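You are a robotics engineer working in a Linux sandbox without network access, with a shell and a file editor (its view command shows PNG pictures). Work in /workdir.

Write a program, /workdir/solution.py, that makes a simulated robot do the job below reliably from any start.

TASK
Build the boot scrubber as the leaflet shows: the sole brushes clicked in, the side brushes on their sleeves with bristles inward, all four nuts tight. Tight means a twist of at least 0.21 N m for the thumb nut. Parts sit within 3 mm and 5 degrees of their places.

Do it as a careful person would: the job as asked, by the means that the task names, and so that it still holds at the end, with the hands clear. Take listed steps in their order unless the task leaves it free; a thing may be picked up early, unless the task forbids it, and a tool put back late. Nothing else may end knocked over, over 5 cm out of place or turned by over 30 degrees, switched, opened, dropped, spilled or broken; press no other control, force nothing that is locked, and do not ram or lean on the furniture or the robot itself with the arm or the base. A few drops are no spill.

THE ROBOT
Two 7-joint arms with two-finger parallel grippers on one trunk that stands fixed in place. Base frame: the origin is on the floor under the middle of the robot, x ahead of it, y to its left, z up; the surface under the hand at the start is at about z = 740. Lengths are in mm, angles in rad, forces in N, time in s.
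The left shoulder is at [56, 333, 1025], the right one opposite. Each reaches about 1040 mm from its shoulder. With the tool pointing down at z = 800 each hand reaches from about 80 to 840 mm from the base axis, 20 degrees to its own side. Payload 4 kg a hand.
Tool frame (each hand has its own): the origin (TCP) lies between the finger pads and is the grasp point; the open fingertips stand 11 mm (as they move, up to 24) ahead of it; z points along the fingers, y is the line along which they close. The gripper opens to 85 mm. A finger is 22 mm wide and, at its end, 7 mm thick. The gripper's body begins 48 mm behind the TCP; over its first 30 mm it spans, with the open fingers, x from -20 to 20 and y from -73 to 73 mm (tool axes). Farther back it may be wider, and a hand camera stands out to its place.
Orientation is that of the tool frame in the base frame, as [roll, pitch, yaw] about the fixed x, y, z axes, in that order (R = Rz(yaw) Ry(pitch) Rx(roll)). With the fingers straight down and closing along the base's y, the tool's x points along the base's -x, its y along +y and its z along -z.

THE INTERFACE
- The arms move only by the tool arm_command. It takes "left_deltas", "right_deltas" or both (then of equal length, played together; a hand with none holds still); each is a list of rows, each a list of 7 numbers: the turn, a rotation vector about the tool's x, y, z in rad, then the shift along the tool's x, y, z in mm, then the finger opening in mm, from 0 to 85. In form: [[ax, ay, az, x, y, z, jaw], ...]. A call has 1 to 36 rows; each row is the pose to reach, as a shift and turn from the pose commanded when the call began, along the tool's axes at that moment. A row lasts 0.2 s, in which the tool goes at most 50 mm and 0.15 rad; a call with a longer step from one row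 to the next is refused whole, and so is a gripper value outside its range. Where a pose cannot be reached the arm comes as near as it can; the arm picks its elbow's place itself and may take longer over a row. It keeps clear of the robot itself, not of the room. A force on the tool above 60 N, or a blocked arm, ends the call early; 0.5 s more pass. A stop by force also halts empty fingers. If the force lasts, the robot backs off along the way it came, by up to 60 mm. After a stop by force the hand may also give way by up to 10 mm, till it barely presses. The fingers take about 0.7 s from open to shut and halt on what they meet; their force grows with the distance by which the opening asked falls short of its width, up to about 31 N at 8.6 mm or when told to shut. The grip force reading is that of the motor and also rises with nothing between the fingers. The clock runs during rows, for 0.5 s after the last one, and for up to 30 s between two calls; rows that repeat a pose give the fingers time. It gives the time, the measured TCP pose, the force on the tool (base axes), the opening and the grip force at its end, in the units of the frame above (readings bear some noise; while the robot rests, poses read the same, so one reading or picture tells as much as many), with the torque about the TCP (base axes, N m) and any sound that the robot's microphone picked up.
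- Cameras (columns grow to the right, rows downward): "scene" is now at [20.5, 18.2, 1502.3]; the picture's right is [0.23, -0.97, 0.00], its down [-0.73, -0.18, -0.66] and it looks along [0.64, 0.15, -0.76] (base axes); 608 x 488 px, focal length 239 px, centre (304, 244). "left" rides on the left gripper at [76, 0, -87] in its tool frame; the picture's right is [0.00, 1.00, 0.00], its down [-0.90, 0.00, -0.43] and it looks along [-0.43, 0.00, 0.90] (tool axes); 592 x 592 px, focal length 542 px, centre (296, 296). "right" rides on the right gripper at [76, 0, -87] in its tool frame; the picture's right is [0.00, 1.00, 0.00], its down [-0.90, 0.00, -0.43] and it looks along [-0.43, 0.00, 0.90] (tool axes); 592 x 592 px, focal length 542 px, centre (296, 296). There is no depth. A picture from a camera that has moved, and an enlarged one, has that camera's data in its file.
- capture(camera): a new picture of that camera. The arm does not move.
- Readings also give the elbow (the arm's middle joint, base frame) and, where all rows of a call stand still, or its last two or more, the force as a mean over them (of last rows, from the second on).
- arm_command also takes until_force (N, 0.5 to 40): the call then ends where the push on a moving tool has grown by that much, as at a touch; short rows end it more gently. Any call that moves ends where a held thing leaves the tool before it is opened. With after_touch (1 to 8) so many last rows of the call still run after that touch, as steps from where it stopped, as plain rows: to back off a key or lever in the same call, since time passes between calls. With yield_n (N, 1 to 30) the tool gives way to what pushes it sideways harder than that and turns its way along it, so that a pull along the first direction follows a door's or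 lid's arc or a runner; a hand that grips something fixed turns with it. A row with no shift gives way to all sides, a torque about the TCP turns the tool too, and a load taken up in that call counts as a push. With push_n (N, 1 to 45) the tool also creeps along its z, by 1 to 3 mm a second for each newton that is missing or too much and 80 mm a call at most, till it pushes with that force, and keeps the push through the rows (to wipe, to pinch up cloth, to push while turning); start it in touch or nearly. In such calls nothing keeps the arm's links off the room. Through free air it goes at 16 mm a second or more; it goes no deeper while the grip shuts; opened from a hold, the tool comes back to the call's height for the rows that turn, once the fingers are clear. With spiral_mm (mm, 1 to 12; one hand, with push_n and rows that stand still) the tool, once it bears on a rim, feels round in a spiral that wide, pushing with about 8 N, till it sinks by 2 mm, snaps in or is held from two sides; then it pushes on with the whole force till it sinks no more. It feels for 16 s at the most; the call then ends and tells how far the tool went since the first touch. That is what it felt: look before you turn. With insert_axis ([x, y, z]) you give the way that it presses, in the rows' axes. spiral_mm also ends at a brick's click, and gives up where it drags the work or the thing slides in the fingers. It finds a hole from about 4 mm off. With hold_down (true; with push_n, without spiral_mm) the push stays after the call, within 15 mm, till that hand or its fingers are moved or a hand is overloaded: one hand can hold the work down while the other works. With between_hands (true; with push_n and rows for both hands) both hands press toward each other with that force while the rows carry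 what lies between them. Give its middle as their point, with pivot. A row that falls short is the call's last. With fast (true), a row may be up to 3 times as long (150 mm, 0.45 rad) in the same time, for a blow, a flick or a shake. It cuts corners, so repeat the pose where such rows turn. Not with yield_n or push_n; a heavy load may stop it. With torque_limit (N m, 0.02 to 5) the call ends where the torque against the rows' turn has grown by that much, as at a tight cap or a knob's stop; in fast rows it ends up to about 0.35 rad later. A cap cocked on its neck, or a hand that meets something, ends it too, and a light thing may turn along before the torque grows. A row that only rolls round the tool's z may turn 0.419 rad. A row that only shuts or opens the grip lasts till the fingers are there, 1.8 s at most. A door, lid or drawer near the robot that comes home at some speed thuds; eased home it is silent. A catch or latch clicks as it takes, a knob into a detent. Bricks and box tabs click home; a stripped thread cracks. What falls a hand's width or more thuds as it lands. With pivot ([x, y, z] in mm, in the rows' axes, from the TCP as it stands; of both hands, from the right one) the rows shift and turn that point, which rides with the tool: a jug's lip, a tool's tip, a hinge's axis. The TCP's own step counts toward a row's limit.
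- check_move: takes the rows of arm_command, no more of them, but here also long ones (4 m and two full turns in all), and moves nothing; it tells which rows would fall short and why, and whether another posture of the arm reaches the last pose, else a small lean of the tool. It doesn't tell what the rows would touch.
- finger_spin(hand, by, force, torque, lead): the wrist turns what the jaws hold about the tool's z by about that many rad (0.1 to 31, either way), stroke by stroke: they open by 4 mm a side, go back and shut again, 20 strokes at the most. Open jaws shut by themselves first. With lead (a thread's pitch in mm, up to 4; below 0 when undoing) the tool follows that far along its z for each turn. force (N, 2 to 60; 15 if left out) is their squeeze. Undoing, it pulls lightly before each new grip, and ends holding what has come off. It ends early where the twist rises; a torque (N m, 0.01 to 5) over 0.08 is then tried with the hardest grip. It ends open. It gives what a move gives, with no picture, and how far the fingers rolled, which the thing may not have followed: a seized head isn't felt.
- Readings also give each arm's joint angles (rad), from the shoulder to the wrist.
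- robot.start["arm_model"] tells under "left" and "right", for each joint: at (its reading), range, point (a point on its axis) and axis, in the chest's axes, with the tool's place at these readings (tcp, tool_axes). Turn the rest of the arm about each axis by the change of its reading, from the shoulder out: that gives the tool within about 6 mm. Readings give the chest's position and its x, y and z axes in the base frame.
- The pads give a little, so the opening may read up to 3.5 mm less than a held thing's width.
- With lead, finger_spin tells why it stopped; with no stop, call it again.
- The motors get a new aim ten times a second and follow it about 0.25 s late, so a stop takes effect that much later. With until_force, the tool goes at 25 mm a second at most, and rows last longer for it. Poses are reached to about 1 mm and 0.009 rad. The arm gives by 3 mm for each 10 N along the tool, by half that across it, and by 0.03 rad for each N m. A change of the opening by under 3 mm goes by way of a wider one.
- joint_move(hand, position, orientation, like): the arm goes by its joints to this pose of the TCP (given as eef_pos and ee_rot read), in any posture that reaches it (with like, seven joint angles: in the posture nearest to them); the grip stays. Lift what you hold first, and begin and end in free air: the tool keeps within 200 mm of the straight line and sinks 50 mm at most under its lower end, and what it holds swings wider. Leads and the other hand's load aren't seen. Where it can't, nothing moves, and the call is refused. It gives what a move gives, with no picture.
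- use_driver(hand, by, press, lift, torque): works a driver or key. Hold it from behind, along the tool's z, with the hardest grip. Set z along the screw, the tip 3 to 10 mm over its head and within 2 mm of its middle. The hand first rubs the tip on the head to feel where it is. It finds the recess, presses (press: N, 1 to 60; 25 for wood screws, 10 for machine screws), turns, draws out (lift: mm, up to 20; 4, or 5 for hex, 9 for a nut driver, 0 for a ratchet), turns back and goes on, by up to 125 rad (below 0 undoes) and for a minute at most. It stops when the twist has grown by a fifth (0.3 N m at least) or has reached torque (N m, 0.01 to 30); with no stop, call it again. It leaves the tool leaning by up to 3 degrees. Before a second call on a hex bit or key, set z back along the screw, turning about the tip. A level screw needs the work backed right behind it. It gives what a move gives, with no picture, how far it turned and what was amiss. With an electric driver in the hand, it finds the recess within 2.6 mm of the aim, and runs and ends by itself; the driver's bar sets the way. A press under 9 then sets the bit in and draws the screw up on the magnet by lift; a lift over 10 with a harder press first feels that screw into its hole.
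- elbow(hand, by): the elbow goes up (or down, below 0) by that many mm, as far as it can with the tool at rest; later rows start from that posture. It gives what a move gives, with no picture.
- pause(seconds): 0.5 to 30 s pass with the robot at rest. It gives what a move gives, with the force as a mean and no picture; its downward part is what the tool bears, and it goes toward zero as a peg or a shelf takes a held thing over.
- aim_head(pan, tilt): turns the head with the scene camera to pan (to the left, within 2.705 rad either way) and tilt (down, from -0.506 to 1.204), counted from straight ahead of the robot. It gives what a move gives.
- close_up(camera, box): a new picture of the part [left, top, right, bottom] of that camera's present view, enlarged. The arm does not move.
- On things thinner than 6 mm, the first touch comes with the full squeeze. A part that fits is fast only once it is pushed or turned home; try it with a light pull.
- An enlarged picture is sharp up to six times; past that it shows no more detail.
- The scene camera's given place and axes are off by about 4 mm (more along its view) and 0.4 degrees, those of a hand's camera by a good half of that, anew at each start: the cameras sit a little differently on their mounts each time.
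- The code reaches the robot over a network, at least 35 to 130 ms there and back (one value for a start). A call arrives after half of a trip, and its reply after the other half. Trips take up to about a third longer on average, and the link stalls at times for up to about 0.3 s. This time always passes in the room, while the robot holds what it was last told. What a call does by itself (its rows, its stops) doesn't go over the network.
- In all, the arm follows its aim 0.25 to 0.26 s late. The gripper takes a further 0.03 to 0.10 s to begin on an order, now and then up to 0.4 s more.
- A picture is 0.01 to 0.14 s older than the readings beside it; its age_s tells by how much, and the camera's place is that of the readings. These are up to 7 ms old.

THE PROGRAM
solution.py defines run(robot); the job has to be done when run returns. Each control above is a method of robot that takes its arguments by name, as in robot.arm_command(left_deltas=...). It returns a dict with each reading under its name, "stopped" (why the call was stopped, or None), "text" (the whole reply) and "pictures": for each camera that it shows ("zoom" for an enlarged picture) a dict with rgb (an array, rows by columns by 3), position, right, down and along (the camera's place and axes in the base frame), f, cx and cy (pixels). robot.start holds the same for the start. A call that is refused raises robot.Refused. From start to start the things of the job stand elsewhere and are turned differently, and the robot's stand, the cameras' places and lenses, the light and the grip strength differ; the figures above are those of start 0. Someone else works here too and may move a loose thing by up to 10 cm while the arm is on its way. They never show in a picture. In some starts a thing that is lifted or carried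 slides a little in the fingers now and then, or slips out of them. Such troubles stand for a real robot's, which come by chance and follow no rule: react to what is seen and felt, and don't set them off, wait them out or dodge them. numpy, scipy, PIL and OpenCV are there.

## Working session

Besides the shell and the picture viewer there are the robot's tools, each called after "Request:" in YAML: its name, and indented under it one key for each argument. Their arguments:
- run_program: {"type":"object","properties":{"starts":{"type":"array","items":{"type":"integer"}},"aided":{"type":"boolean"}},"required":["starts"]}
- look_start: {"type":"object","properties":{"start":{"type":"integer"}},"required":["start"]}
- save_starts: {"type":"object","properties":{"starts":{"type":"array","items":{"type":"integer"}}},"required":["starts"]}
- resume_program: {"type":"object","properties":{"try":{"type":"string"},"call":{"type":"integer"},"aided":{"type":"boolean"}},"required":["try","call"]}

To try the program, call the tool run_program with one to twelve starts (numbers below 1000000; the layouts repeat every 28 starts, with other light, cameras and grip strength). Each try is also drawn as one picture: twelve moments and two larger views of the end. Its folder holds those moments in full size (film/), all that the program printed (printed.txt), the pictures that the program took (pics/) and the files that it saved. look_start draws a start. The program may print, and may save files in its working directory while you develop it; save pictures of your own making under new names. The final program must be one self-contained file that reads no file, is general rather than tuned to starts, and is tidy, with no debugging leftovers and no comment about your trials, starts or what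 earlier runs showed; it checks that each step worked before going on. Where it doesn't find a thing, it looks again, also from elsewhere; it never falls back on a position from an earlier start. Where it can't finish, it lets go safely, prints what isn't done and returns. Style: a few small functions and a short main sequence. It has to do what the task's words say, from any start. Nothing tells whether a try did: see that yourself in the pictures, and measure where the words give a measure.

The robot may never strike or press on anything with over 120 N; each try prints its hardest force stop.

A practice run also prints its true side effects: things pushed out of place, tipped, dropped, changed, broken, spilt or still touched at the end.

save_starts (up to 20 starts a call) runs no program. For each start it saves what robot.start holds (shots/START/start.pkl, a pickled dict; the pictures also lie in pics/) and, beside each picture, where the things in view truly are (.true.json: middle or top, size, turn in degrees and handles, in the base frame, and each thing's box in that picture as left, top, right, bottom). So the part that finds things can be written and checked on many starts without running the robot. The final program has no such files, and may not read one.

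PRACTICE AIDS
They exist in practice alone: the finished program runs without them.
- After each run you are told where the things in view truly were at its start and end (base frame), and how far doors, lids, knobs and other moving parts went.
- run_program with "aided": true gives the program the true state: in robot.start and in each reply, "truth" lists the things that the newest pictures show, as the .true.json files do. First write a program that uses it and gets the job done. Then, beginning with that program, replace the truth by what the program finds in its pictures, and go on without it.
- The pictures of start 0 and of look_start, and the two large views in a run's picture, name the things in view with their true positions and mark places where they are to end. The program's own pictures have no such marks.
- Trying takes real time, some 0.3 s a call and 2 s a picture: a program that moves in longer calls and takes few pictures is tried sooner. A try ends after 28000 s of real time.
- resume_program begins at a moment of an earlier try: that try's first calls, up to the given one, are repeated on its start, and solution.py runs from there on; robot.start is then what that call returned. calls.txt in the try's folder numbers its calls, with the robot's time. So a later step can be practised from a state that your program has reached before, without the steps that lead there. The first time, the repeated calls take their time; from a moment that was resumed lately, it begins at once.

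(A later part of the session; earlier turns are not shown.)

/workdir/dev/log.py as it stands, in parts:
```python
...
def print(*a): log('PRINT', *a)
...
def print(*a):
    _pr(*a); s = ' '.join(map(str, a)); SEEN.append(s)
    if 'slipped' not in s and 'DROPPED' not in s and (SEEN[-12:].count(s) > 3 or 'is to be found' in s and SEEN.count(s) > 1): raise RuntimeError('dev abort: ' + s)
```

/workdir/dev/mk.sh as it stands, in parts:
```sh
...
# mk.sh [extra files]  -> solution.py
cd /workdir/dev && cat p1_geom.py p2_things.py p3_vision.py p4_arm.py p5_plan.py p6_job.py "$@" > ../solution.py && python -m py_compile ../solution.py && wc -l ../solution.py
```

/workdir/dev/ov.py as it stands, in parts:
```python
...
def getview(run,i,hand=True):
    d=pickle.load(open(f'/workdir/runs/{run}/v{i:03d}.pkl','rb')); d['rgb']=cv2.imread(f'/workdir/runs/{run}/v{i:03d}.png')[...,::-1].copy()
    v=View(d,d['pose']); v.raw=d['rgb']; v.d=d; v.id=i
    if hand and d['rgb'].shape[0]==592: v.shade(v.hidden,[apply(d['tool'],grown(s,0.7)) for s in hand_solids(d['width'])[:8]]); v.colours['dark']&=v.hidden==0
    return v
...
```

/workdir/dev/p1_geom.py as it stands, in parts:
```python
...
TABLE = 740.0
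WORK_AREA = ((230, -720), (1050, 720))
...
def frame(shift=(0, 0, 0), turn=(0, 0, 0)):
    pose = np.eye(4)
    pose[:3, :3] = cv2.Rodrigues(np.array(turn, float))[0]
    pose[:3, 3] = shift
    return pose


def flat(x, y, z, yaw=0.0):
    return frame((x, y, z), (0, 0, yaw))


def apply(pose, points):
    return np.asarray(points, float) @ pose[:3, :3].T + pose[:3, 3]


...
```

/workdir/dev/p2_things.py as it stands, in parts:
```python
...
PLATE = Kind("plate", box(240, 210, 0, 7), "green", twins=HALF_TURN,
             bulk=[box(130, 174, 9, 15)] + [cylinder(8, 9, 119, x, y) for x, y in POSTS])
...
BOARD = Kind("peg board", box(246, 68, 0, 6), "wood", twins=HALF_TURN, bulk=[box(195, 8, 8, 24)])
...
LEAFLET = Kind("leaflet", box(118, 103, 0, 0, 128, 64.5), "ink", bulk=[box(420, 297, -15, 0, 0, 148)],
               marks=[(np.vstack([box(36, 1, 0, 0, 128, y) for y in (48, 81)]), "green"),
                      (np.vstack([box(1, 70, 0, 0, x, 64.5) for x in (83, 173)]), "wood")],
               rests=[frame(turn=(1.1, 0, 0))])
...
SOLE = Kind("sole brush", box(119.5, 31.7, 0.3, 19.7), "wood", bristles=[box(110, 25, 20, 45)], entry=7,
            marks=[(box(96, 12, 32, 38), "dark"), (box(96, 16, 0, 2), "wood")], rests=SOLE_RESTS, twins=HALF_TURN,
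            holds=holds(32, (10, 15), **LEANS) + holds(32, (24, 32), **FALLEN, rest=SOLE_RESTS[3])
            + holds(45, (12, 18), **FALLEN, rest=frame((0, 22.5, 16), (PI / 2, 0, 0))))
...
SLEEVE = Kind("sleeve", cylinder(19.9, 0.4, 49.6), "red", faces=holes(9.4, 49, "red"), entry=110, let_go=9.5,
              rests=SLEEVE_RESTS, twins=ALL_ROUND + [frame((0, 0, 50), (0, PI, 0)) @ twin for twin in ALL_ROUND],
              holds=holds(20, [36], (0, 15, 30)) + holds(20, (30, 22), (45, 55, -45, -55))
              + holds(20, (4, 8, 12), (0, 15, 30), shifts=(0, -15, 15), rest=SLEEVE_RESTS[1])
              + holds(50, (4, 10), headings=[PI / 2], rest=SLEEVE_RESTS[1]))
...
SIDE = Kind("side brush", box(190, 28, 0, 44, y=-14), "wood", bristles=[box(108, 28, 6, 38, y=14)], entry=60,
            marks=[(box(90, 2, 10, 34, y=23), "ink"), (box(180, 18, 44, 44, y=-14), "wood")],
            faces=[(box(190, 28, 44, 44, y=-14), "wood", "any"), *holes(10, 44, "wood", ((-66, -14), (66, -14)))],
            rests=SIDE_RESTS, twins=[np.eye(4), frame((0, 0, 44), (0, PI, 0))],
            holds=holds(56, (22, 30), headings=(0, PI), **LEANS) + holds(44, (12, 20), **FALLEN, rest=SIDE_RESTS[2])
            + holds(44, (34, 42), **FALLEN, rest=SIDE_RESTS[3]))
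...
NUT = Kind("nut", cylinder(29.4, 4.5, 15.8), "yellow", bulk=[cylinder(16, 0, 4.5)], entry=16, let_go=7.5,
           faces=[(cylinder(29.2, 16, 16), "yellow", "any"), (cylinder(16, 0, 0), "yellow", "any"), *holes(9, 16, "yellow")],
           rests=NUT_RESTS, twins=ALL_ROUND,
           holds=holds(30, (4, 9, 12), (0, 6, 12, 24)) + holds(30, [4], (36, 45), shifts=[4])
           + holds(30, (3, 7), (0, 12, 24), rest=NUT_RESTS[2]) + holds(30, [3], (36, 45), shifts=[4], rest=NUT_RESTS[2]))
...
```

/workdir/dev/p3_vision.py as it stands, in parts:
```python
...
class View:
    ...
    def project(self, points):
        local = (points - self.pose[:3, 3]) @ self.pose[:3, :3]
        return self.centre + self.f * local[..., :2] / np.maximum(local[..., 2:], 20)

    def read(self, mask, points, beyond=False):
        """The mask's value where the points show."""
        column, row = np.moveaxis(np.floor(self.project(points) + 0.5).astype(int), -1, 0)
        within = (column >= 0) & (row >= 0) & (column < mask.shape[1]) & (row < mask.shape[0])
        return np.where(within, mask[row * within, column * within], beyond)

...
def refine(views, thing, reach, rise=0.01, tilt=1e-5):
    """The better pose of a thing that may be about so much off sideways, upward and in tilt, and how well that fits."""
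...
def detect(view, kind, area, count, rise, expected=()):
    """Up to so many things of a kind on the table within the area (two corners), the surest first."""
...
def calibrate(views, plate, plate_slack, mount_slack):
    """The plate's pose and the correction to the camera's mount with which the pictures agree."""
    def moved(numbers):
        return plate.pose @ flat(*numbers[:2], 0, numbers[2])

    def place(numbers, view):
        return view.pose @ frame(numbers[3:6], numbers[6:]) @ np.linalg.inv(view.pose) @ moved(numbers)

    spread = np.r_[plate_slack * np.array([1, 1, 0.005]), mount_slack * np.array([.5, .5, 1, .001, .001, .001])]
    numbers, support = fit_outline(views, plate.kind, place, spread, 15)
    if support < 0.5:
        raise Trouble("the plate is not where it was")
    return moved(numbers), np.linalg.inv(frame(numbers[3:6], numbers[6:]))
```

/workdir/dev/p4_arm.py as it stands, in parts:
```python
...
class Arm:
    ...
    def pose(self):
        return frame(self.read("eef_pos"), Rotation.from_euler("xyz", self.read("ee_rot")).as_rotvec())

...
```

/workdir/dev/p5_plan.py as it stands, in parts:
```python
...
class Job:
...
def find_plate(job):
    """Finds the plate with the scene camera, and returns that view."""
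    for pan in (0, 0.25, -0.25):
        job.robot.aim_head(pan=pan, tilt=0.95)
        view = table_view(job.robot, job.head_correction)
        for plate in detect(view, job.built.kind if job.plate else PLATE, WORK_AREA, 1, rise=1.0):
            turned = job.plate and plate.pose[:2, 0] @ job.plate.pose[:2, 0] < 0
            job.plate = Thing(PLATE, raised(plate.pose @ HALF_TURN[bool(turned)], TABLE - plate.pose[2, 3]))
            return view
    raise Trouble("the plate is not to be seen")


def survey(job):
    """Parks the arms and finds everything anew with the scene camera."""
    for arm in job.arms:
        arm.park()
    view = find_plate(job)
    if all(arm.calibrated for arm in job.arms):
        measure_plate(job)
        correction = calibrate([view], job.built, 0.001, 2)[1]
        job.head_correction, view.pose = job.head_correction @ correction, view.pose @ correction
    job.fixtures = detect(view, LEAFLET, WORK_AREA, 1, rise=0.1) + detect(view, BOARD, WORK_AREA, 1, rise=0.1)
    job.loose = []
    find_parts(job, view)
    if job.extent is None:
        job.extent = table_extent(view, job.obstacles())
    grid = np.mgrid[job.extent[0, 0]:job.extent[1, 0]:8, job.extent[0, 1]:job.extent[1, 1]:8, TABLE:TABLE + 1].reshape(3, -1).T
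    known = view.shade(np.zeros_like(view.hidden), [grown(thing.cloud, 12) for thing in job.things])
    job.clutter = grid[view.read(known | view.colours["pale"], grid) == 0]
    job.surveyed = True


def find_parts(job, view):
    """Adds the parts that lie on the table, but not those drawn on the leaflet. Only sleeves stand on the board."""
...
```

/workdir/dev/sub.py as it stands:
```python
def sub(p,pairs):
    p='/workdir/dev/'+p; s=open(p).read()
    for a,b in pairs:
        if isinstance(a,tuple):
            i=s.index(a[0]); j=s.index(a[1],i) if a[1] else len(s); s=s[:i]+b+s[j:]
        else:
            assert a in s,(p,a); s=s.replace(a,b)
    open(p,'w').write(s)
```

View /workdir/pics/a.png

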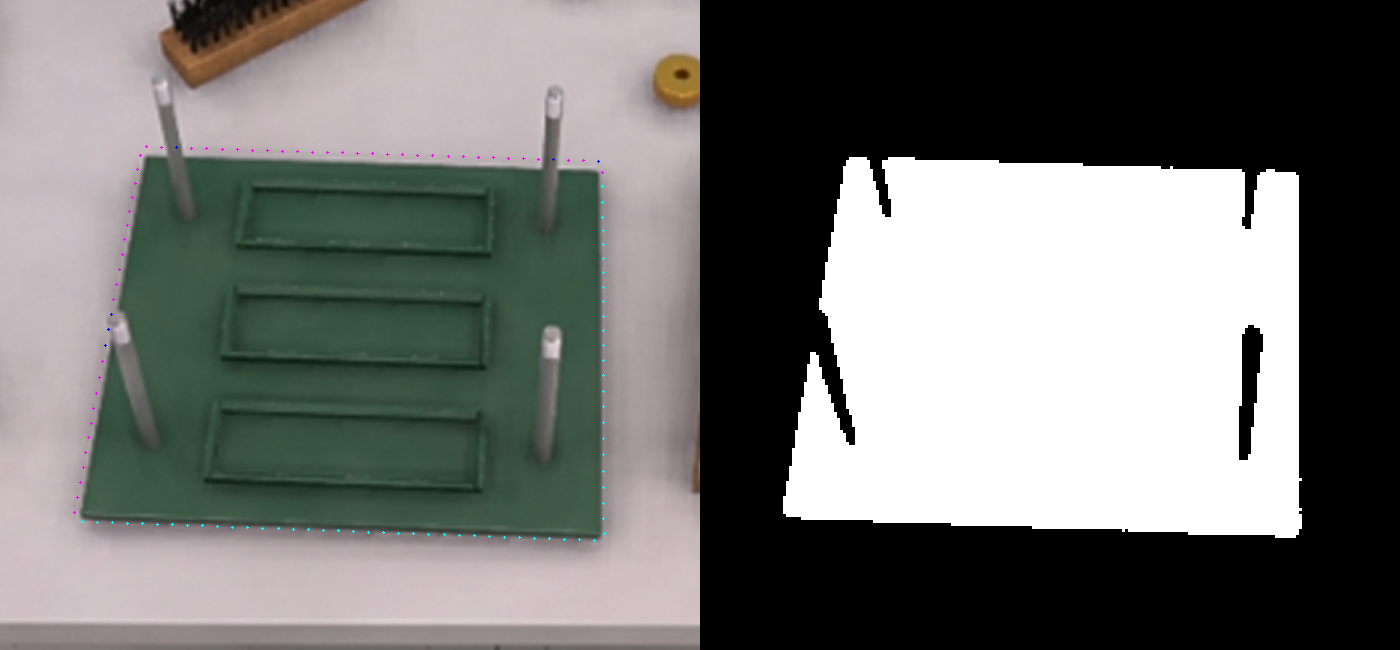

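```bash
cd /workdir; for d in runs/020_* runs/019_* runs/017_* runs/016_*; do echo "$(basename $d) $(grep -m1 'detect plate' $d/log.txt | cut -c10-60) $(grep 'fit plate' $d/log.txt | awk 'NF==15' | head -1 | cut -c10-150)"; done 2>/dev/null; grep -h 'fit plate' runs/020_start56/log.txt | head -5; grep TORQUE runs/020_*/log.txt | head -60
```

```text
020_start56   detect plate 2 1 [0.95]   fit plate [16] sup 0.96 [-0.0, -0.0, 0.0, 0.624, -0.838, 3.811, 0.0, 0.002, -0.003]
020_start57   detect plate 2 1 [0.93]   fit plate [16] sup 0.96 [0.0, -0.0, -0.0, -1.186, -1.225, 7.827, -0.002, -0.004, 0.002]
020_start58   detect plate 2 1 [0.96]   fit plate [16] sup 0.96 [0.0, -0.0, -0.0, -0.891, -2.405, 0.632, 0.005, -0.002, -0.001]
020_start59   detect plate 2 1 [0.97]   fit plate [16] sup 0.97 [-0.0, -0.0, 0.0, 0.779, -1.264, 3.216, 0.001, 0.004, -0.002]
020_start60   detect plate 2 1 [0.96]   fit plate [16] sup 0.96 [0.0, -0.0, -0.0, 0.718, -2.247, 2.144, 0.005, 0.0, 0.003]
020_start61   detect plate 2 1 [0.96]   fit plate [16] sup 0.96 [-0.0, 0.0, 0.0, 1.369, -1.476, 6.432, 0.002, 0.006, 0.001]
020_start62   detect plate 2 1 [0.83, 0.83, 0.48, 0.48, 0.41]   fit plate [16] sup 0.95 [-0.0, 0.0, 0.0, 0.961, -0.256, 5.648, -0.003, 0.003, 0.0]
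020_start63   detect plate 2 1 [0.98]   fit plate [16] sup 0.97 [-0.0, -0.0, -0.0, 0.482, -1.405, 3.715, 0.0, 0.002, -0.0]
020_start64   detect plate 2 1 [0.96]   fit plate [16] sup 0.97 [0.0, 0.0, -0.0, -2.274, 0.428, 3.053, -0.003, -0.008, 0.001]
020_start67   detect plate 2 1 [0.96]   fit plate [16] sup 0.97 [-0.0, -0.0, -0.0, 0.171, -2.328, 3.712, 0.006, 0.001, 0.001]
020_start69   detect plate 2 0 [0.51, 0.5, 0.46, 0.41, 0.37] 
020_start78   detect plate 2 1 [0.98]   fit plate [16] sup 0.99 [-0.0, -0.0, 0.0, -1.396, -2.123, 3.458, 0.004, -0.006, -0.001]
019_start38   detect plate 2 1 [0.89]   fit plate [16] sup 0.93 [0.0, -0.0, 0.0, -0.938, -1.239, 6.565, -0.002, -0.004, -0.003]
019_start54   detect plate 2 1 [0.96]   fit plate [16] sup 0.97 [0.0, -0.0, -0.0, 1.136, -1.871, -0.602, 0.007, 0.005, -0.0]
019_start55   detect plate 2 1 [0.99]   fit plate [16] sup 0.98 [-0.0, 0.0, -0.0, 0.38, -0.999, -0.702, 0.0, 0.001, 0.001]
017_start10   detect plate 2 1 [0.97]   fit plate [16] sup 0.97 [-0.0, 0.0, 0.0, 1.204, 0.934, -4.066, -0.003, 0.004, -0.002]
017_start15   detect plate 2 1 [0.96]   fit plate [16] sup 0.96 [-0.0, -0.0, 0.0, 1.431, -1.519, -1.103, 0.003, 0.005, 0.001]
017_start18   detect plate 2 1 [0.95]   fit plate [16] sup 0.95 [-0.0, -0.0, -0.0, 0.86, -1.569, 7.801, -0.001, 0.003, -0.0]
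017_start21   detect plate 2 1 [0.98]   fit plate [16] sup 0.99 [0.0, -0.0, 0.0, -0.316, -2.68, 6.515, 0.004, -0.002, -0.002]
017_start26   detect plate 2 1 [0.96]   fit plate [16] sup 0.97 [0.0, 0.0, -0.0, -0.861, -0.835, 7.58, -0.002, -0.003, 0.001]
017_start3   detect plate 2 1 [0.96]   fit plate [16] sup 0.95 [-0.0, -0.0, 0.0, 1.674, -0.484, 3.439, -0.002, 0.007, -0.003]
017_start4   detect plate 2 1 [0.95]   fit plate [16] sup 0.97 [0.0, -0.0, 0.0, -0.303, -0.621, 6.709, -0.002, -0.003, -0.0]
017_start7   detect plate 2 1 [0.97]   fit plate [16] sup 0.97 [0.0, -0.0, -0.0, -0.828, -2.396, 11.058, 0.001, -0.003, 0.0]
016_start1   detect plate 2 1 [0.96]   fit plate [16] sup 0.95 [0.0, -0.0, 0.0, -0.407, -0.588, 0.411, -0.001, -0.002, -0.002]
016_start18   detect plate 2 1 [0.95]   fit plate [16] sup 0.95 [-0.0, -0.0, -0.0, 0.787, -1.593, 7.748, -0.001, 0.003, 0.001]
016_start19   detect plate 2 1 [0.96]   fit plate [16] sup 0.96 [0.0, -0.0, 0.0, -0.266, -2.399, 7.351, 0.003, -0.002, -0.003]
016_start26   detect plate 2 1 [0.95]   fit plate [16] sup 0.95 [0.0, 0.0, -0.0, -0.839, -0.951, 7.657, -0.002, -0.003, 0.0]
016_start4   detect plate 2 1 [0.96]   fit plate [16] sup 0.95 [0.0, -0.0, 0.0, -0.459, -0.531, 6.528, -0.003, -0.004, 0.001]
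016_start9   detect plate 2 1 [0.95]   fit plate [16] sup 0.95 [0.0, -0.0, -0.0, -0.806, -0.754, 1.056, -0.001, -0.003, 0.001]
   88.3    fit plate [3, 4, 5, 6, 7, 8] sup 0.96 [2.488, 2.502, -0.007, -0.693, -2.247, -4.16, -0.003, -0.002, 0.003]
  123.7    fit plate [9, 10, 11, 12, 13, 14] sup 0.96 [0.068, -0.138, 0.001, 0.418, 0.118, 2.357, 0.002, 0.005, 0.002]
  150.2     fit plate [17, 18] sup 0.94 [-2.607, 2.282, 0.002, 0.0, 0.0, -0.007]
  150.2    fit plate [16] sup 0.96 [-0.0, -0.0, 0.0, 0.624, -0.838, 3.811, 0.0, 0.002, -0.003]
  218.9     fit plate [22] sup 0.98 [-0.305, 0.807, 0.0, 0.0, -0.0, -0.001]
runs/020_start56/log.txt: 1654.5 TORQUE -57.0 29.3 (0.27, np.float64(-133.6), -57.0) (0.21, np.float64(-134.3), -58.0) (0.32, np.float64(-135.0), -59.0) (0.24, np.float64(-135.2), -59.0) (0.26, np.float64(-135.9), -60.0) (0.33, np.float64(-136.5), -60.0) (0.13, np.float64(-137.3), -61.0) (0.11, np.float64(-137.5), -61.0)
runs/020_start56/log.txt: 1684.3 TORQUE 3.0 28.8 (0.04, np.float64(-134.1), 3.0) (-0.05, np.float64(-134.8), 3.0) (0.0, np.float64(-135.5), 3.0) (-0.02, np.float64(-135.8), 4.0) (0.02, np.float64(-136.5), 4.0) (-0.22, np.float64(-137.2), 4.0) (-0.28, np.float64(-137.5), 4.0) (-0.08, np.float64(-138.1), 4.0)
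runs/020_start57/log.txt: 1947.0 TORQUE -86.0 20.4 (0.08, np.float64(-159.0), -86.0) (0.15, np.float64(-159.4), -86.0) (0.32, np.float64(-160.2), -87.0) (-0.01, np.float64(-160.5), -87.0) (0.05, np.float64(-161.1), -87.0) (0.23, np.float64(-161.9), -88.0) (0.2, np.float64(-162.2), -88.0) (0.19, np.float64(-162.9), -88.0)
runs/020_start57/log.txt: 1978.8 TORQUE -117.0 20.7 (0.2, np.float64(-159.2), -117.0) (0.15, np.float64(-159.6), -117.0) (0.05, np.float64(-160.4), -117.0) (0.17, np.float64(-160.8), -117.0) (0.1, np.float64(-161.5), -117.0) (-0.01, np.float64(-161.8), -117.0) (0.24, np.float64(-162.6), -117.0) (0.12, np.float64(-163.1), -117.0)
runs/020_start58/log.txt: 1835.9 TORQUE -62.0 30.7 (0.06, np.float64(-175.0), -62.0) (0.17, np.float64(-175.5), -62.0) (0.07, np.float64(-176.1), -63.0) (0.29, np.float64(-176.6), -63.0) (0.08, np.float64(-177.3), -63.0) (0.16, np.float64(-178.0), -64.0) (0.13, np.float64(-178.2), -64.0) (0.3, np.float64(-178.9), -64.0)
runs/020_start58/log.txt: 1863.8 TORQUE -63.0 30.8 (0.38, np.float64(-174.8), -63.0) (0.36, np.float64(-175.4), -64.0) (0.45, np.float64(-176.0), -64.0) (0.38, np.float64(-176.6), -64.0) (0.33, np.float64(-177.2), -65.0) (0.46, np.float64(-177.7), -65.0) (0.43, np.float64(-178.3), -65.0) (-0.01, np.float64(-179.0), -66.0)
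runs/020_start59/log.txt: 1935.6 TORQUE 29.0 40.8 (0.22, np.float64(-163.6), 29.0) (0.09, np.float64(-164.4), 29.0) (0.16, np.float64(-164.6), 29.0) (0.2, np.float64(-165.4), 28.0) (0.02, np.float64(-165.7), 28.0) (0.22, np.float64(-166.6), 28.0) (0.04, np.float64(-166.9), 28.0) (0.19, np.float64(-167.6), 27.0)
runs/020_start59/log.txt: 1968.7 TORQUE 82.0 40.5 (-0.05, np.float64(-163.8), 82.0) (0.07, np.float64(-164.5), 82.0) (-0.21, np.float64(-164.9), 82.0) (-0.23, np.float64(-165.6), 83.0) (-0.14, np.float64(-165.9), 83.0) (-0.04, np.float64(-166.6), 83.0) (0.01, np.float64(-167.1), 83.0) (-0.21, np.float64(-167.7), 83.0)
runs/020_start60/log.txt: 2259.7 TORQUE -140.0 41.1 (-0.13, np.float64(152.0), -140.0) (-0.09, np.float64(151.2), -140.0) (-0.01, np.float64(150.7), -140.0) (-0.12, np.float64(150.1), -140.0) (-0.12, np.float64(149.6), -140.0) (0.07, np.float64(149.2), -140.0) (0.15, np.float64(148.8), -140.0) (0.0, np.float64(148.4), -140.0)
runs/020_start60/log.txt: 2287.8 TORQUE 83.0 41.0 (0.13, np.float64(152.7), 83.0) (0.36, np.float64(152.0), 82.0) (0.11, np.float64(151.4), 81.0) (0.23, np.float64(151.3), 81.0) (0.15, np.float64(150.3), 80.0) (0.22, np.float64(150.1), 80.0) (0.31, np.float64(149.3), 79.0) (0.04, np.float64(148.6), 79.0)
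runs/020_start61/log.txt: 1887.8 TORQUE 71.0 34.8 (0.28, np.float64(173.3), 71.0) (0.37, np.float64(172.7), 70.0) (0.16, np.float64(172.0), 70.0) (0.08, np.float64(171.4), 69.0) (0.11, np.float64(171.1), 69.0) (0.27, np.float64(170.4), 69.0) (0.19, np.float64(169.7), 68.0) (0.19, np.float64(169.2), 68.0)
runs/020_start61/log.txt: 1920.5 TORQUE -16.0 34.8 (0.13, np.float64(150.5), -16.0) (0.09, np.float64(150.1), -16.0) (0.12, np.float64(149.3), -17.0) (0.03, np.float64(148.9), -17.0) (0.18, np.float64(148.4), -17.0) (0.01, np.float64(147.6), -17.0) (0.25, np.float64(147.2), -17.0) (0.19, np.float64(146.4), -18.0)
runs/020_start62/log.txt: 1709.9 TORQUE 6.0 37.3 (0.21, np.float64(170.9), 6.0) (0.21, np.float64(170.6), 6.0) (0.06, np.float64(169.7), 5.0) (0.29, np.float64(169.3), 5.0) (0.11, np.float64(168.4), 5.0) (0.15, np.float64(168.1), 5.0) (0.25, np.float64(167.3), 5.0) (-0.05, np.float64(167.0), 5.0)
runs/020_start62/log.txt: 1740.2 TORQUE -163.0 37.9 (0.22, np.float64(148.3), -163.0) (0.13, np.float64(147.8), -163.0) (0.24, np.float64(147.0), -163.0) (0.18, np.float64(146.7), -164.0) (0.24, np.float64(145.9), -164.0) (0.12, np.float64(145.6), -164.0) (0.23, np.float64(144.8), -164.0) (0.11, np.float64(144.4), -164.0)
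runs/020_start63/log.txt: 1785.9 TORQUE 112.0 31.7 (0.28, np.float64(-157.7), 112.0) (0.13, np.float64(-158.1), 112.0) (0.14, np.float64(-158.7), 112.0) (0.08, np.float64(-159.3), 112.0) (0.2, np.float64(-159.9), 112.0) (0.15, np.float64(-160.6), 112.0) (-0.06, np.float64(-161.0), 112.0) (0.09, np.float64(-161.5), 112.0)
runs/020_start63/log.txt: 1815.7 TORQUE 120.0 31.4 (-0.2, np.float64(-157.7), 120.0) (-0.08, np.float64(-158.4), 120.0) (0.06, np.float64(-158.9), 120.0) (-0.03, np.float64(-159.6), 121.0) (-0.02, np.float64(-160.3), 121.0) (0.09, np.float64(-160.6), 121.0) (-0.15, np.float64(-161.2), 121.0) (-0.24, np.float64(-162.0), 121.0)
runs/020_start64/log.txt: 2248.3 TORQUE 158.0 32.5 (-0.12, np.float64(-153.0), 158.0) (0.0, np.float64(-153.6), 158.0) (-0.27, np.float64(-154.1), 158.0) (-0.13, np.float64(-154.7), 158.0) (-0.08, np.float64(-155.3), 158.0) (-0.2, np.float64(-155.9), 158.0) (-0.29, np.float64(-156.5), 158.0) (-0.13, np.float64(-157.1), 158.0)
runs/020_start64/log.txt: 2278.6 TORQUE 157.0 32.7 (0.06, np.float64(-153.0), 157.0) (0.11, np.float64(-153.5), 157.0) (0.09, np.float64(-154.0), 156.0) (0.21, np.float64(-154.7), 156.0) (-0.12, np.float64(-155.2), 156.0) (0.03, np.float64(-155.8), 156.0) (0.1, np.float64(-156.3), 156.0) (0.14, np.float64(-156.9), 156.0)
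runs/020_start67/log.txt: 1789.9 TORQUE -175.0 33.7 (0.12, np.float64(-174.9), -175.0) (0.15, np.float64(-175.3), -175.0) (0.08, np.float64(-175.8), -175.0) (0.07, np.float64(-176.6), -176.0) (0.01, np.float64(-176.9), -176.0) (0.18, np.float64(-177.6), -176.0) (0.31, np.float64(-178.3), -176.0) (0.27, np.float64(-178.5), -177.0)
runs/020_start67/log.txt: 1823.7 TORQUE -94.0 34.0 (0.24, np.float64(-174.7), -95.0) (0.19, np.float64(-175.4), -95.0) (0.21, np.float64(-176.1), -95.0) (0.31, np.float64(-176.4), -96.0) (0.05, np.float64(-177.1), -96.0) (0.1, np.float64(-177.5), -96.0) (0.04, np.float64(-178.3), -96.0) (0.26, np.float64(-178.6), -96.0)
runs/020_start78/log.txt: 2222.1 TORQUE 125.0 28.9 (0.11, np.float64(152.8), 125.0) (0.18, np.float64(152.0), 124.0) (0.06, np.float64(151.7), 124.0) (0.18, np.float64(151.0), 124.0) (0.17, np.float64(150.3), 124.0) (0.12, np.float64(150.0), 123.0) (0.06, np.float64(149.4), 123.0) (0.25, np.float64(148.6), 123.0)
runs/020_start78/log.txt: 2266.8 TORQUE 116.0 29.1 (0.1, np.float64(-162.6), 116.0) (0.04, np.float64(-163.2), 116.0) (0.0, np.float64(-163.7), 116.0) (0.09, np.float64(-164.2), 116.0) (-0.04, np.float64(-164.8), 116.0) (-0.04, np.float64(-165.5), 116.0) (-0.08, np.float64(-166.0), 116.0) (-0.11, np.float64(-166.7), 116.0)
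```

```bash
cd /workdir; cat dev/torque.py; grep -B14 -A14 -m1 TORQUE runs/020_start60/log.txt | cut -c1-220; grep -h "rose to" runs/020_start60/log.txt | cut -c1-300; cat runs/020_start60/printed.txt | tail -30
```

```text
# ---- DEV: measure how much twist each nut takes before it turns on
_leave = leave; DONE = []
def leave(arm):
    job = arm.job
    if not DONE and len(job.tight) == 4:
        DONE.append(1)
        for k, place in enumerate(PLACES[-4:][:2]):
            try:
                grip = cheapest(best_grip(a, job.at(place, NUT.let_go), NUT.holds[0], job.obstacles(), False) for a in job.arms)
                a = job.use(grip.arm); a.jaw = 43; tool = raised(grip.tool(job.at(place)), 1)
                a.travel(tool); a.reach(tool); a.grip(0)
                def yaw():
                    T = job.robot.capture(camera=a.side).get('truth') or []
                    t = min([t for t in T if t['name'] == 'thumb nut'], key=lambda t: np.linalg.norm(t['centre'] - job.at(place).middle), default={})
                    return t.get('yaw')
                out = [yaw(), a.read('finger_force')]
                for _ in range(8):
                    a.play([(0, 0, 0.01, 0, 0, 0)] * 3); a.call('pause', seconds=0.5)
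                    out.append((round(a.read('torque')[2], 2), round(np.degrees(heading_and_lean(a.pose)[0]), 1), yaw()))
                log('TORQUE', *out)
                a.grip(43); a.rise()
            except Trouble as e: log('TORQUE failed', e)
    _leave(arm)
 2233.6   > plate_unmoved
 2233.6      fit plate [115] sup 0.53 [0.338, -0.176, -0.0, -0.0, -0.0, -0.001]
 2233.6 PRINT The boot scrubber is built.
 2236.1 . #913 l arm_c 7  [643.1   0.5 895.3] h152.4 l[0.1 0. ] F [-0.6, 0.6, -0.1] w 43.2 q [0.5, 1.0, -0.1, 0.7, 0.1, 1.4, -0.1]
 2238.7 . #915 l arm_c 5 {'until_force': 8} [643.1   1.1 871.3] h152.4 l[0.1 0. ] F [-0.4, -0.2, 0.3] w 43.2 q [0.5, 1.0, -0.1, 0.7, 0.1, 1.4, -0.1]
 2240.9 . #917 l arm_c 1  [643.1   1.3 872.1] h152.4 l[0.1 0. ] F [-0.4, 1.1, 0.2] w 29.2 q [0.5, 1.0, -0.1, 0.7, 0.1, 1.4, -0.1]
 2242.1 . #919 l arm_c 3  [643.1   1.3 872.1] h152.1 l[ 0.2 -0.1] F [0.5, -1.0, -0.4] w 29.2 q [0.5, 1.0, -0.1, 0.7, 0.1, 1.4, -0.1]
 2245.1 . #922 l arm_c 3  [643.    1.3 872.1] h151.3 l[ 0.3 -0.1] F [0.0, 0.4, -0.5] w 29.0 q [0.5, 1.0, -0.1, 0.7, 0.1, 1.4, -0.0]
 2247.4 . #925 l arm_c 3  [643.    1.4 872.2] h150.7 l[ 0.1 -0. ] F [-0.2, 0.9, -2.2] w 29.0 q [0.5, 1.0, -0.1, 0.7, 0.1, 1.4, -0.0]
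 2249.6 . #928 l arm_c 3  [643.    1.3 872.3] h150.3 l[ 0.2 -0. ] F [0.6, 0.8, -0.9] w 29.0 q [0.5, 1.0, -0.1, 0.7, 0.1, 1.4, -0.0]
 2251.9 . #931 l arm_c 3  [643.1   1.3 872.4] h149.8 l[0.2 0. ] F [0.0, 1.1, -1.1] w 29.0 q [0.5, 1.0, -0.1, 0.7, 0.1, 1.4, -0.0]
 2254.1 . #934 l arm_c 3  [643.1   1.3 872.4] h149.3 l[ 0.2 -0. ] F [-0.6, -0.5, -0.6] w 28.3 q [0.5, 1.0, -0.1, 0.7, 0.1, 1.4, -0.0]
 2256.4 . #937 l arm_c 3  [643.2   1.2 872.5] h148.9 l[ 0.2 -0. ] F [-0.1, 0.2, -1.8] w 28.3 q [0.5, 1.0, -0.1, 0.7, 0.1, 1.4, 0.0]
 2258.6 . #940 l arm_c 3  [643.2   1.2 872.6] h148.5 l[ 0.2 -0.1] F [-0.4, 0.2, 0.3] w 28.3 q [0.5, 1.0, -0.1, 0.7, 0.1, 1.4, 0.0]
 2259.7 TORQUE -140.0 41.1 (-0.13, np.float64(152.0), -140.0) (-0.09, np.float64(151.2), -140.0) (-0.01, np.float64(150.7), -140.0) (-0.12, np.float64(150.1), -140.0) (-0.12, np.float64(149.6), -140.0) (0.07, np.float64(
 2261.4 . #943 l arm_c 1  [643.2   1.2 872.4] h147.9 l[ 0.2 -0.1] F [0.3, 0.7, -0.4] w 42.8 q [0.5, 1.0, -0.1, 0.7, 0.1, 1.4, 0.0]
 2262.4 . #944 l arm_c 2  [642.7   1.4 896.2] h147.9 l[ 0.2 -0. ] F [0.4, -0.3, -0.6] w 42.8 q [0.5, 1.0, -0.1, 0.7, 0.1, 1.4, 0.0]
 2265.0 . #946 l arm_c 4  [526.   62.2 896.1] h152.5 l[-0.1  0.4] F [-0.4, -0.1, -0.2] w 42.8 q [0.5, 0.7, -0.1, 1.4, 0.1, 1.1, -0.1]
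 2267.6 . #948 l arm_c 5 {'until_force': 8} [526.1  62.5 871.9] h152.9 l[-0.1  0.1] F [-0.3, 0.4, 0.6] w 42.8 q [0.5, 0.7, -0.1, 1.4, 0.1, 1.0, -0.1]
 2269.8 . #950 l arm_c 1  [526.2  62.4 872.2] h153.0 l[-0.2  0.1] F [-0.4, -0.8, 1.1] w 29.1 q [0.5, 0.7, -0.1, 1.4, 0.1, 1.0, -0.1]
 2271.0 . #952 l arm_c 3  [526.2  62.4 872.1] h152.9 l[-0.2  0.1] F [0.9, 0.2, -0.4] w 29.1 q [0.5, 0.7, -0.1, 1.4, 0.1, 1.0, -0.1]
 2273.3 . #955 l arm_c 3  [526.2  62.4 872.1] h152.1 l[-0.2  0.1] F [-0.7, -0.2, 0.4] w 29.1 q [0.5, 0.7, -0.1, 1.4, 0.1, 1.0, -0.1]
 2275.6 . #958 l arm_c 3  [526.2  62.4 872.1] h151.5 l[-0.3  0. ] F [-3.0, 0.1, -1.5] w 29.1 q [0.5, 0.7, -0.1, 1.4, 0.1, 1.0, -0.1]
 2277.8 . #961 l arm_c 3  [526.3  62.4 872.1] h151.3 l[-0.4 -0.1] F [-3.2, 0.2, 1.6] w 29.1 q [0.5, 0.7, -0.1, 1.4, 0.1, 1.0, -0.1]
 2280.1 . #964 l arm_c 3  [526.3  62.4 872.1] h150.5 l[-0.3 -0.1] F [-2.7, 0.2, 0.6] w 29.1 q [0.5, 0.7, -0.1, 1.4, 0.1, 1.0, -0.1]
 2282.3 . #967 l arm_c 3  [526.4  62.4 872.1] h150.1 l[-0.4 -0.1] F [-3.6, 0.7, 1.5] w 29.1 q [0.5, 0.7, -0.1, 1.4, 0.1, 1.0, -0.1]
 2284.6 . #970 l arm_c 3  [526.4  62.4 872.1] h149.5 l[-0.4 -0.1] F [-3.6, 0.6, 0.1] w 29.1 q [0.5, 0.7, -0.1, 1.4, 0.1, 1.0, -0.0]
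 2286.8 . #973 l arm_c 3  [526.4  62.3 872.2] h148.8 l[-0.4 -0.2] F [-4.3, 0.7, 1.4] w 29.1 q [0.5, 0.7, -0.1, 1.4, 0.1, 1.0, -0.0]
 2287.8 TORQUE 83.0 41.0 (0.13, np.float64(152.7), 83.0) (0.36, np.float64(152.0), 82.0) (0.11, np.float64(151.4), 81.0) (0.23, np.float64(151.3), 81.0) (0.15, np.float64(150.3), 80.0) (0.22, np.float64(150.1), 80.0) (0.
 1626.0  . #850 l finge 0  [643.5   1.4 873.1] h175.1 l[-0.1 -0.1] F [0.6, -0.7, 0.5] w 44.1 q [0.5, 1.0, 0.1, 0.7, -0.1, 1.4, -0.4] fingers rolled: 6.946 strokes: 5 stopped: the twist at the wrist rose to the torque asked for
 1825.4  . #869 l finge 0  [525.9  62.5 873.5] h119.5 l[0.5 0.1] F [0.2, 0.5, 0.3] w 43.6 q [0.4, 0.7, -0.2, 1.4, 0.2, 1.0, 0.4] fingers rolled: 6.493 strokes: 5 stopped: the twist at the wrist rose to the torque asked for
 2026.8  . #886 l finge 0  [728.2 164.3 872.2] h-166.8 l[0.1 0.5] F [-0.2, -0.2, 0.2] w 43.7 q [0.3, 1.1, 0.1, 0.6, -0.1, 1.5, -0.4] fingers rolled: 6.964 strokes: 5 stopped: the twist at the wrist rose to the torque asked for
 2229.3  . #907 l finge 0  [611.2 225.6 872.2] h136.4 l[-0.3  0.4] F [-0.3, -0.9, -0.1] w 44.6 q [0.1, 0.8, -0.1, 1.3, 0.1, 1.1, 0.5] fingers rolled: 9.634 strokes: 6 stopped: the twist at the wrist rose to the torque asked for
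```

```bash
cd /workdir; cat > /tmp/a.py <<'E'
import sys,glob,time; sys.argv=['x']
exec(open('/workdir/dev/ov.py').read().split("if __name__")[0])
for run in ['020_start69','020_start56','020_start62','017_start7','017_start10']:
    v=getview(run,2); T=[t for t in v.d['truth'] if t['name']=='scrubber plate'][0]; p0=v.pose.copy()
    for d in ([0] if run.endswith('69') else [-25,-15,0,15,25]):
        out=[]
        for rise in (4,8,15):
            v.pose=p0@frame((0,0,d))
            r=detect(v,PLATE,WORK_AREA,1,rise)
            if r:
                dep=(TABLE-r[0].pose[2,3])/v.pose[2,2]
                out.append(f"{dep+d:.1f} {(r[0].pose[:2,3]+dep*v.pose[:2,2]-T['centre'][:2]).round()} s{refine([v],r[0],1,1)[1]:.2f}")
            else: out.append(None)
        print(run,d,out,flush=True)
E
python /tmp/a.py
```

```text
020_start69 0 ['-24.8 [-13.   4.] s0.98', '-26.8 [-13.   4.] s0.99', '-27.2 [-13.   4.] s0.97']
020_start56 -25 ['-6.6 [ 1. -2.] s0.95', '-5.5 [ 1. -3.] s0.95', '-5.2 [ 1. -3.] s0.95']
020_start56 -15 ['-5.8 [ 1. -3.] s0.96', '-5.2 [ 1. -3.] s0.95', '-5.1 [ 1. -3.] s0.96']
020_start56 0 ['-4.7 [ 1. -3.] s0.95', '-4.9 [ 1. -3.] s0.96', '-5.0 [ 1. -3.] s0.95']
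020_start56 15 ['-3.4 [ 1. -3.] s0.96', '-4.5 [ 1. -3.] s0.95', '-4.9 [ 1. -3.] s0.96']
020_start56 25 ['-2.6 [ 1. -3.] s0.95', '-4.3 [ 1. -3.] s0.95', '-4.8 [ 1. -3.] s0.96']
020_start62 -25 ['-13.9 [-3. -3.] s0.96', '-12.9 [-3. -4.] s0.95', '-12.6 [-3. -4.] s0.96']
020_start62 -15 ['-12.7 [-3. -4.] s0.96', '-12.6 [-3. -4.] s0.96', '-12.4 [-3. -4.] s0.95']
020_start62 0 ['-11.1 [-3. -4.] s0.96', '-12.1 [-3. -4.] s0.96', '-12.4 [-3. -3.] s0.96']
020_start62 15 ['-9.4 [-3. -4.] s0.95', '-11.6 [-3. -4.] s0.96', '-12.2 [-3. -4.] s0.96']
020_start62 25 ['-8.6 [-3. -4.] s0.95', '-11.3 [-3. -4.] s0.96', '-12.1 [-3. -4.] s0.96']
017_start7 -25 ['-12.1 [3. 4.] s0.98', '-11.7 [3. 4.] s0.98', '-11.7 [3. 4.] s0.98']
017_start7 -15 ['-11.7 [3. 4.] s0.98', '-11.6 [3. 4.] s0.98', '-11.5 [3. 4.] s0.98']
017_start7 0 ['-11.1 [3. 4.] s0.98', '-11.4 [3. 4.] s0.98', '-11.5 [3. 4.] s0.98']
017_start7 15 ['-10.5 [3. 4.] s0.98', '-11.3 [3. 4.] s0.98', '-11.5 [3. 4.] s0.97']
017_start7 25 ['-10.1 [3. 4.] s0.98', '-11.1 [3. 4.] s0.98', '-11.4 [3. 4.] s0.98']
017_start10 -25 ['-0.1 [-5. -4.] s0.97', '1.3 [-5. -5.] s0.97', '1.7 [-5. -5.] s0.96']
017_start10 -15 ['0.8 [-5. -4.] s0.96', '1.3 [-5. -5.] s0.96', '1.6 [-5. -5.] s0.97']
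017_start10 0 ['1.5 [-5. -5.] s0.97', '1.5 [-5. -5.] s0.97', '1.7 [-5. -5.] s0.97']
017_start10 15 ['2.5 [-5. -5.] s0.97', '1.9 [-5. -5.] s0.97', '1.7 [-5. -5.] s0.97']
017_start10 25 ['3.0 [-5. -5.] s0.97', '2.2 [-5. -5.] s0.97', '1.7 [-5. -5.] s0.97']
```

```bash
cd /workdir; cat > /tmp/a.py <<'E'
import sys,glob,time; sys.argv=['x']
exec(open('/workdir/dev/ov.py').read().split("if __name__")[0]); exec(open('/workdir/dev/p5_plan.py').read())
KN={'sole brush':SOLE,'spacer sleeve':SLEEVE,'side brush':SIDE,'thumb nut':NUT}
MID={SOLE:(0,0,22.5),SLEEVE:(0,0,25),SIDE:(0,0,22),NUT:(0,0,8)}
for run,i in [('020_start69',2),('020_start69',4),('020_start62',2),('017_start7',2)]:
    v=getview(run,i); T=[t for t in v.d['truth'] if t['name']=='scrubber plate'][0]; p0=v.pose.copy()
    r=detect(v,PLATE,WORK_AREA,1,8)[0]; dep=(TABLE-r.pose[2,3])/v.pose[2,2]; v.pose=v.pose@frame((0,0,dep)); r.pose[:3,3]+=dep*v.pose[:3,2]
    job=Job.__new__(Job); job.arms=[]; job.loose=[]; job.refuted=[]; job.filled=[]; job.plate=r
    job.fixtures=detect(v,LEAFLET,WORK_AREA,1,.1)+detect(v,BOARD,WORK_AREA,1,.1)
    find_parts(job,v); TT=[t for t in v.d['truth'] if t['name'] in KN]
    P=[];U=[]
    for th in job.loose:
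        m=apply(th.pose,MID[th.kind]); t=min([t for t in TT if KN[t['name']] is th.kind],key=lambda t:np.linalg.norm(m-t['centre']))
        P.append(t['centre']); U.append(v.project(m))
        if i==2 and run.endswith('69'): print(th.kind.name,t['centre'],(m-t['centre']).round(1))
    P=np.array(P,float);U=np.array(U); f0=v.f
    def res(x,usef):
        v.pose=p0@frame(x[:3],x[3:6]); v.f=f0*(1+x[6]*usef)
        return np.r_[(v.project(P)-U).ravel()/0.5,x[:3]/[4,4,15],x[3:6]/.007,x[6]/.03]
    for usef in (0,1):
        s=least_squares(res,np.zeros(7),args=(usef,),x_scale='jac'); print(run,len(P),len(job.fixtures),'dep',round(dep,1),s.x[:3].round(1),np.degrees(s.x[3:6]).round(2),s.x[6].round(4),'rms',np.sqrt((s.fun[:-7]**2).mean())*.5)
E
python /tmp/a.py
```

```text
sleeve [381.0, 524.0, 765.0] [-12.3   9.1  -0. ]
sleeve [700.0, 365.0, 765.0] [-12.2   5.4  -0. ]
sleeve [456.0, 395.0, 765.0] [-12.4   7.    0. ]
sleeve [482.0, 525.0, 750.0] [-11.8  10.3  -0. ]
side brush [519.0, -352.0, 762.0] [-15.4   3.5  -0. ]
side brush [492.0, -149.0, 762.0] [-14.1   2.4  -0. ]
sole brush [467.0, 293.0, 762.0] [-13.6   6.1   0.5]
sole brush [664.0, 302.0, 762.0] [-12.8   5.3   0.5]
sole brush [693.0, 110.0, 762.0] [-13.5   4.5   0.5]
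nut [734.0, -63.0, 748.0] [-16.4   3.7  -0. ]
nut [740.0, -126.0, 748.0] [-16.9   4.5   0. ]
nut [646.0, -117.0, 748.0] [-15.4   3.7   0. ]
nut [729.0, -204.0, 748.0] [-17.    3.7  -0. ]
020_start69 13 2 dep -26.8 [ -2.3  -2.2 -14.8] [ 0.58  0.37 -0.22] 0.0 rms 0.2878956694350761
020_start69 13 2 dep -26.8 [ -2.2  -2.5 -12.1] [ 0.56  0.37 -0.22] -0.003 rms 0.2920307013568268
020_start69 13 2 dep -28.6 [ -2.   -2.5 -14.7] [ 0.57  0.34 -0.23] 0.0 rms 0.25401471969195033
020_start69 13 2 dep -28.6 [ -2.   -2.9 -10.4] [ 0.54  0.34 -0.23] -0.0047 rms 0.25769931495632725
020_start62 13 2 dep -12.1 [-6.5 -0.8 -3.5] [ 0.23  0.16 -0.18] 0.0 rms 0.21572400305081738
020_start62 13 2 dep -12.1 [-6.5 -0.7 -4.2] [ 0.23  0.16 -0.18] 0.0008 rms 0.2151075631862362
017_start7 13 2 dep -11.4 [-1.7  2.9 -8. ] [0.09 0.37 0.1 ] 0.0 rms 0.23051540416216343
017_start7 13 2 dep -11.4 [-1.8  2.7 -5.2] [0.07 0.38 0.1 ] -0.0032 rms 0.22888717792515456
```

```bash
cd /workdir; cp -r dev /tmp/dev_bak_020; cat > /tmp/e.py <<'E'
exec(open('dev/sub.py').read())
sub('p5_plan.py',[("PLATE, WORK_AREA, 1, rise=1.0):","PLATE, WORK_AREA, 1, rise=3 if job.plate else 10):"),
("""    view = find_plate(job)
    if all(arm.calibrated for arm in job.arms):
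        measure_plate(job)
        correction = calibrate([view], job.built, 0.001, 2)[1]
        job.head_correction, view.pose = job.head_correction @ correction, view.pose @ correction
""","""    view, by_hand = find_plate(job), all(arm.calibrated for arm in job.arms)
    if by_hand:
        measure_plate(job)
    job.plate.pose, correction = calibrate([view], job.built, 0.001 if by_hand else 20, 4)
    job.head_correction, view.pose = job.head_correction @ correction, view.pose @ correction
""")])
sub('p3_vision.py',[("place, spread, 15)","place, spread, 25)")])
E
python /tmp/e.py; cat > dev/tcam.py <<'E'
"""tcam.py run...: the first two surveys with a made-up error of the scene camera"""
import sys,glob,time; runs=sys.argv[2:]; K=float(sys.argv[1]); sys.argv=['x']
exec(open('/workdir/dev/ov.py').read().split("if __name__")[0]); exec(open('/workdir/dev/p5_plan.py').read())
KN={'sole brush':SOLE,'spacer sleeve':SLEEVE,'side brush':SIDE,'thumb nut':NUT}
MID={SOLE:(0,0,22.5),SLEEVE:(0,0,25),SIDE:(0,0,22),NUT:(0,0,8)}
rng=np.random.default_rng(int(K*10)+len(runs))
class R:
    def aim_head(s,**k): pass
for run in runs:
    v=getview(run,2); T=[t for t in v.d['truth'] if t['name']=='scrubber plate'][0]; TT=[t for t in v.d['truth'] if t['name'] in KN]
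    err=rng.normal(size=6)*[4,4,8,.007,.007,.007]*K*(not run.endswith('69')); p0=v.pose@frame(err[:3],err[3:])
    def table_view(robot,c): v.pose=p0@c; v.hidden[:]=0; return v
    def measure_plate(job): job.plate.pose=flat(*T['centre'][:2],TABLE,np.radians(T['yaw']))
    job=Job.__new__(Job); job.robot=R(); job.head_correction=np.eye(4); job.plate=job.extent=None; job.refuted=[]; job.filled=[]
    out=[]
    for cal in (False,True):
        class A:
            calibrated=cal
            def park(s): pass
        job.arms=[A()]
        try: survey(job)
        except Trouble as e: out.append(str(e)); break
        E=[min(np.linalg.norm(apply(th.pose,MID[th.kind])-t['centre']) for t in TT if KN[t['name']] is th.kind) for th in job.loose]
        out.append(f"plate {np.linalg.norm(job.plate.pose[:2,3]-T['centre'][:2]):.0f} n{len(job.fixtures)},{len(job.loose)} e{np.median(E):.0f}/{max(E):.0f}")
    print(run,err[:3].round(),np.degrees(err[3:]).round(1),out,flush=True)
E
(python dev/tcam.py 1.5 020_start69 020_start5{6,7,8,9} 020_start6{0,1,2} > /tmp/c1.txt 2>&1 &) ; python dev/tcam.py 1.5 020_start6{3,4,7} 020_start78 019_start{38,54,55} >/tmp/c2.txt 2>&1; sleep 20; cat /tmp/c1.txt /tmp/c2.txt
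```

```text
020_start69 [ 0.  0. -0.] [-0.  0. -0.] ['plate 7 n2,13 e7/10', 'plate 0 n2,13 e1/4']
020_start56 [ 5.  4. 10.] [ 0.5  0.2 -0.3] ['plate 16 n2,13 e14/20', 'plate 0 n2,13 e2/5']
020_start57 [-2.  9. -7.] [-0.1 -0.4 -0.3] ['plate 12 n2,13 e12/16', 'plate 0 n2,13 e3/4']
020_start58 [-2.  2. -4.] [-0.2 -0.4  0.1] ['plate 11 n2,13 e11/13', 'plate 0 n2,13 e2/3']
020_start59 [-8.  0. 16.] [-0.5 -0.   1.7] ['plate 9 n2,13 e9/20', 'plate 0 n2,13 e3/6']
020_start60 [ -6. -10.  -5.] [ 1.1  1.2 -0.7] ['plate 21 n1,13 e20/29', 'plate 0 n2,13 e3/7']
020_start61 [ 3.  0. -7.] [-1.2  0.6 -0.5] ['plate 17 n2,13 e19/24', 'plate 0 n2,13 e3/4']
020_start63 [ -8.  -7. -16.] [-0.4  0.9 -1. ] ['plate 7 n2,13 e5/14', 'plate 0 n2,13 e2/4']
020_start64 [ 6.  8. -4.] [-0.4  0.3  0.7] ['plate 11 n2,13 e10/19', 'plate 0 n2,13 e2/12']
020_start67 [13.  5. 19.] [-0.3 -0.5 -1. ] ['plate 17 n2,13 e13/24', 'plate 0 n2,13 e2/4']
020_start78 [-7. -2.  2.] [-0.8  0.5 -0.1] ['plate 11 n2,13 e9/11', 'plate 0 n2,13 e3/4']
019_start38 [-4. -5. 24.] [ 0.1 -0.5 -0.6] ['plate 31 n2,13 e33/39', 'plate 0 n2,13 e2/4']
019_start54 [11. -3. 14.] [ 0.9 -1.4  0.8] ['plate 19 n2,13 e15/28', 'plate 0 n2,13 e4/11']
019_start55 [-1. -7. -7.] [0.3 0.2 0.3] ['plate 11 n2,13 e11/13', 'plate 0 n2,13 e3/4']
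```

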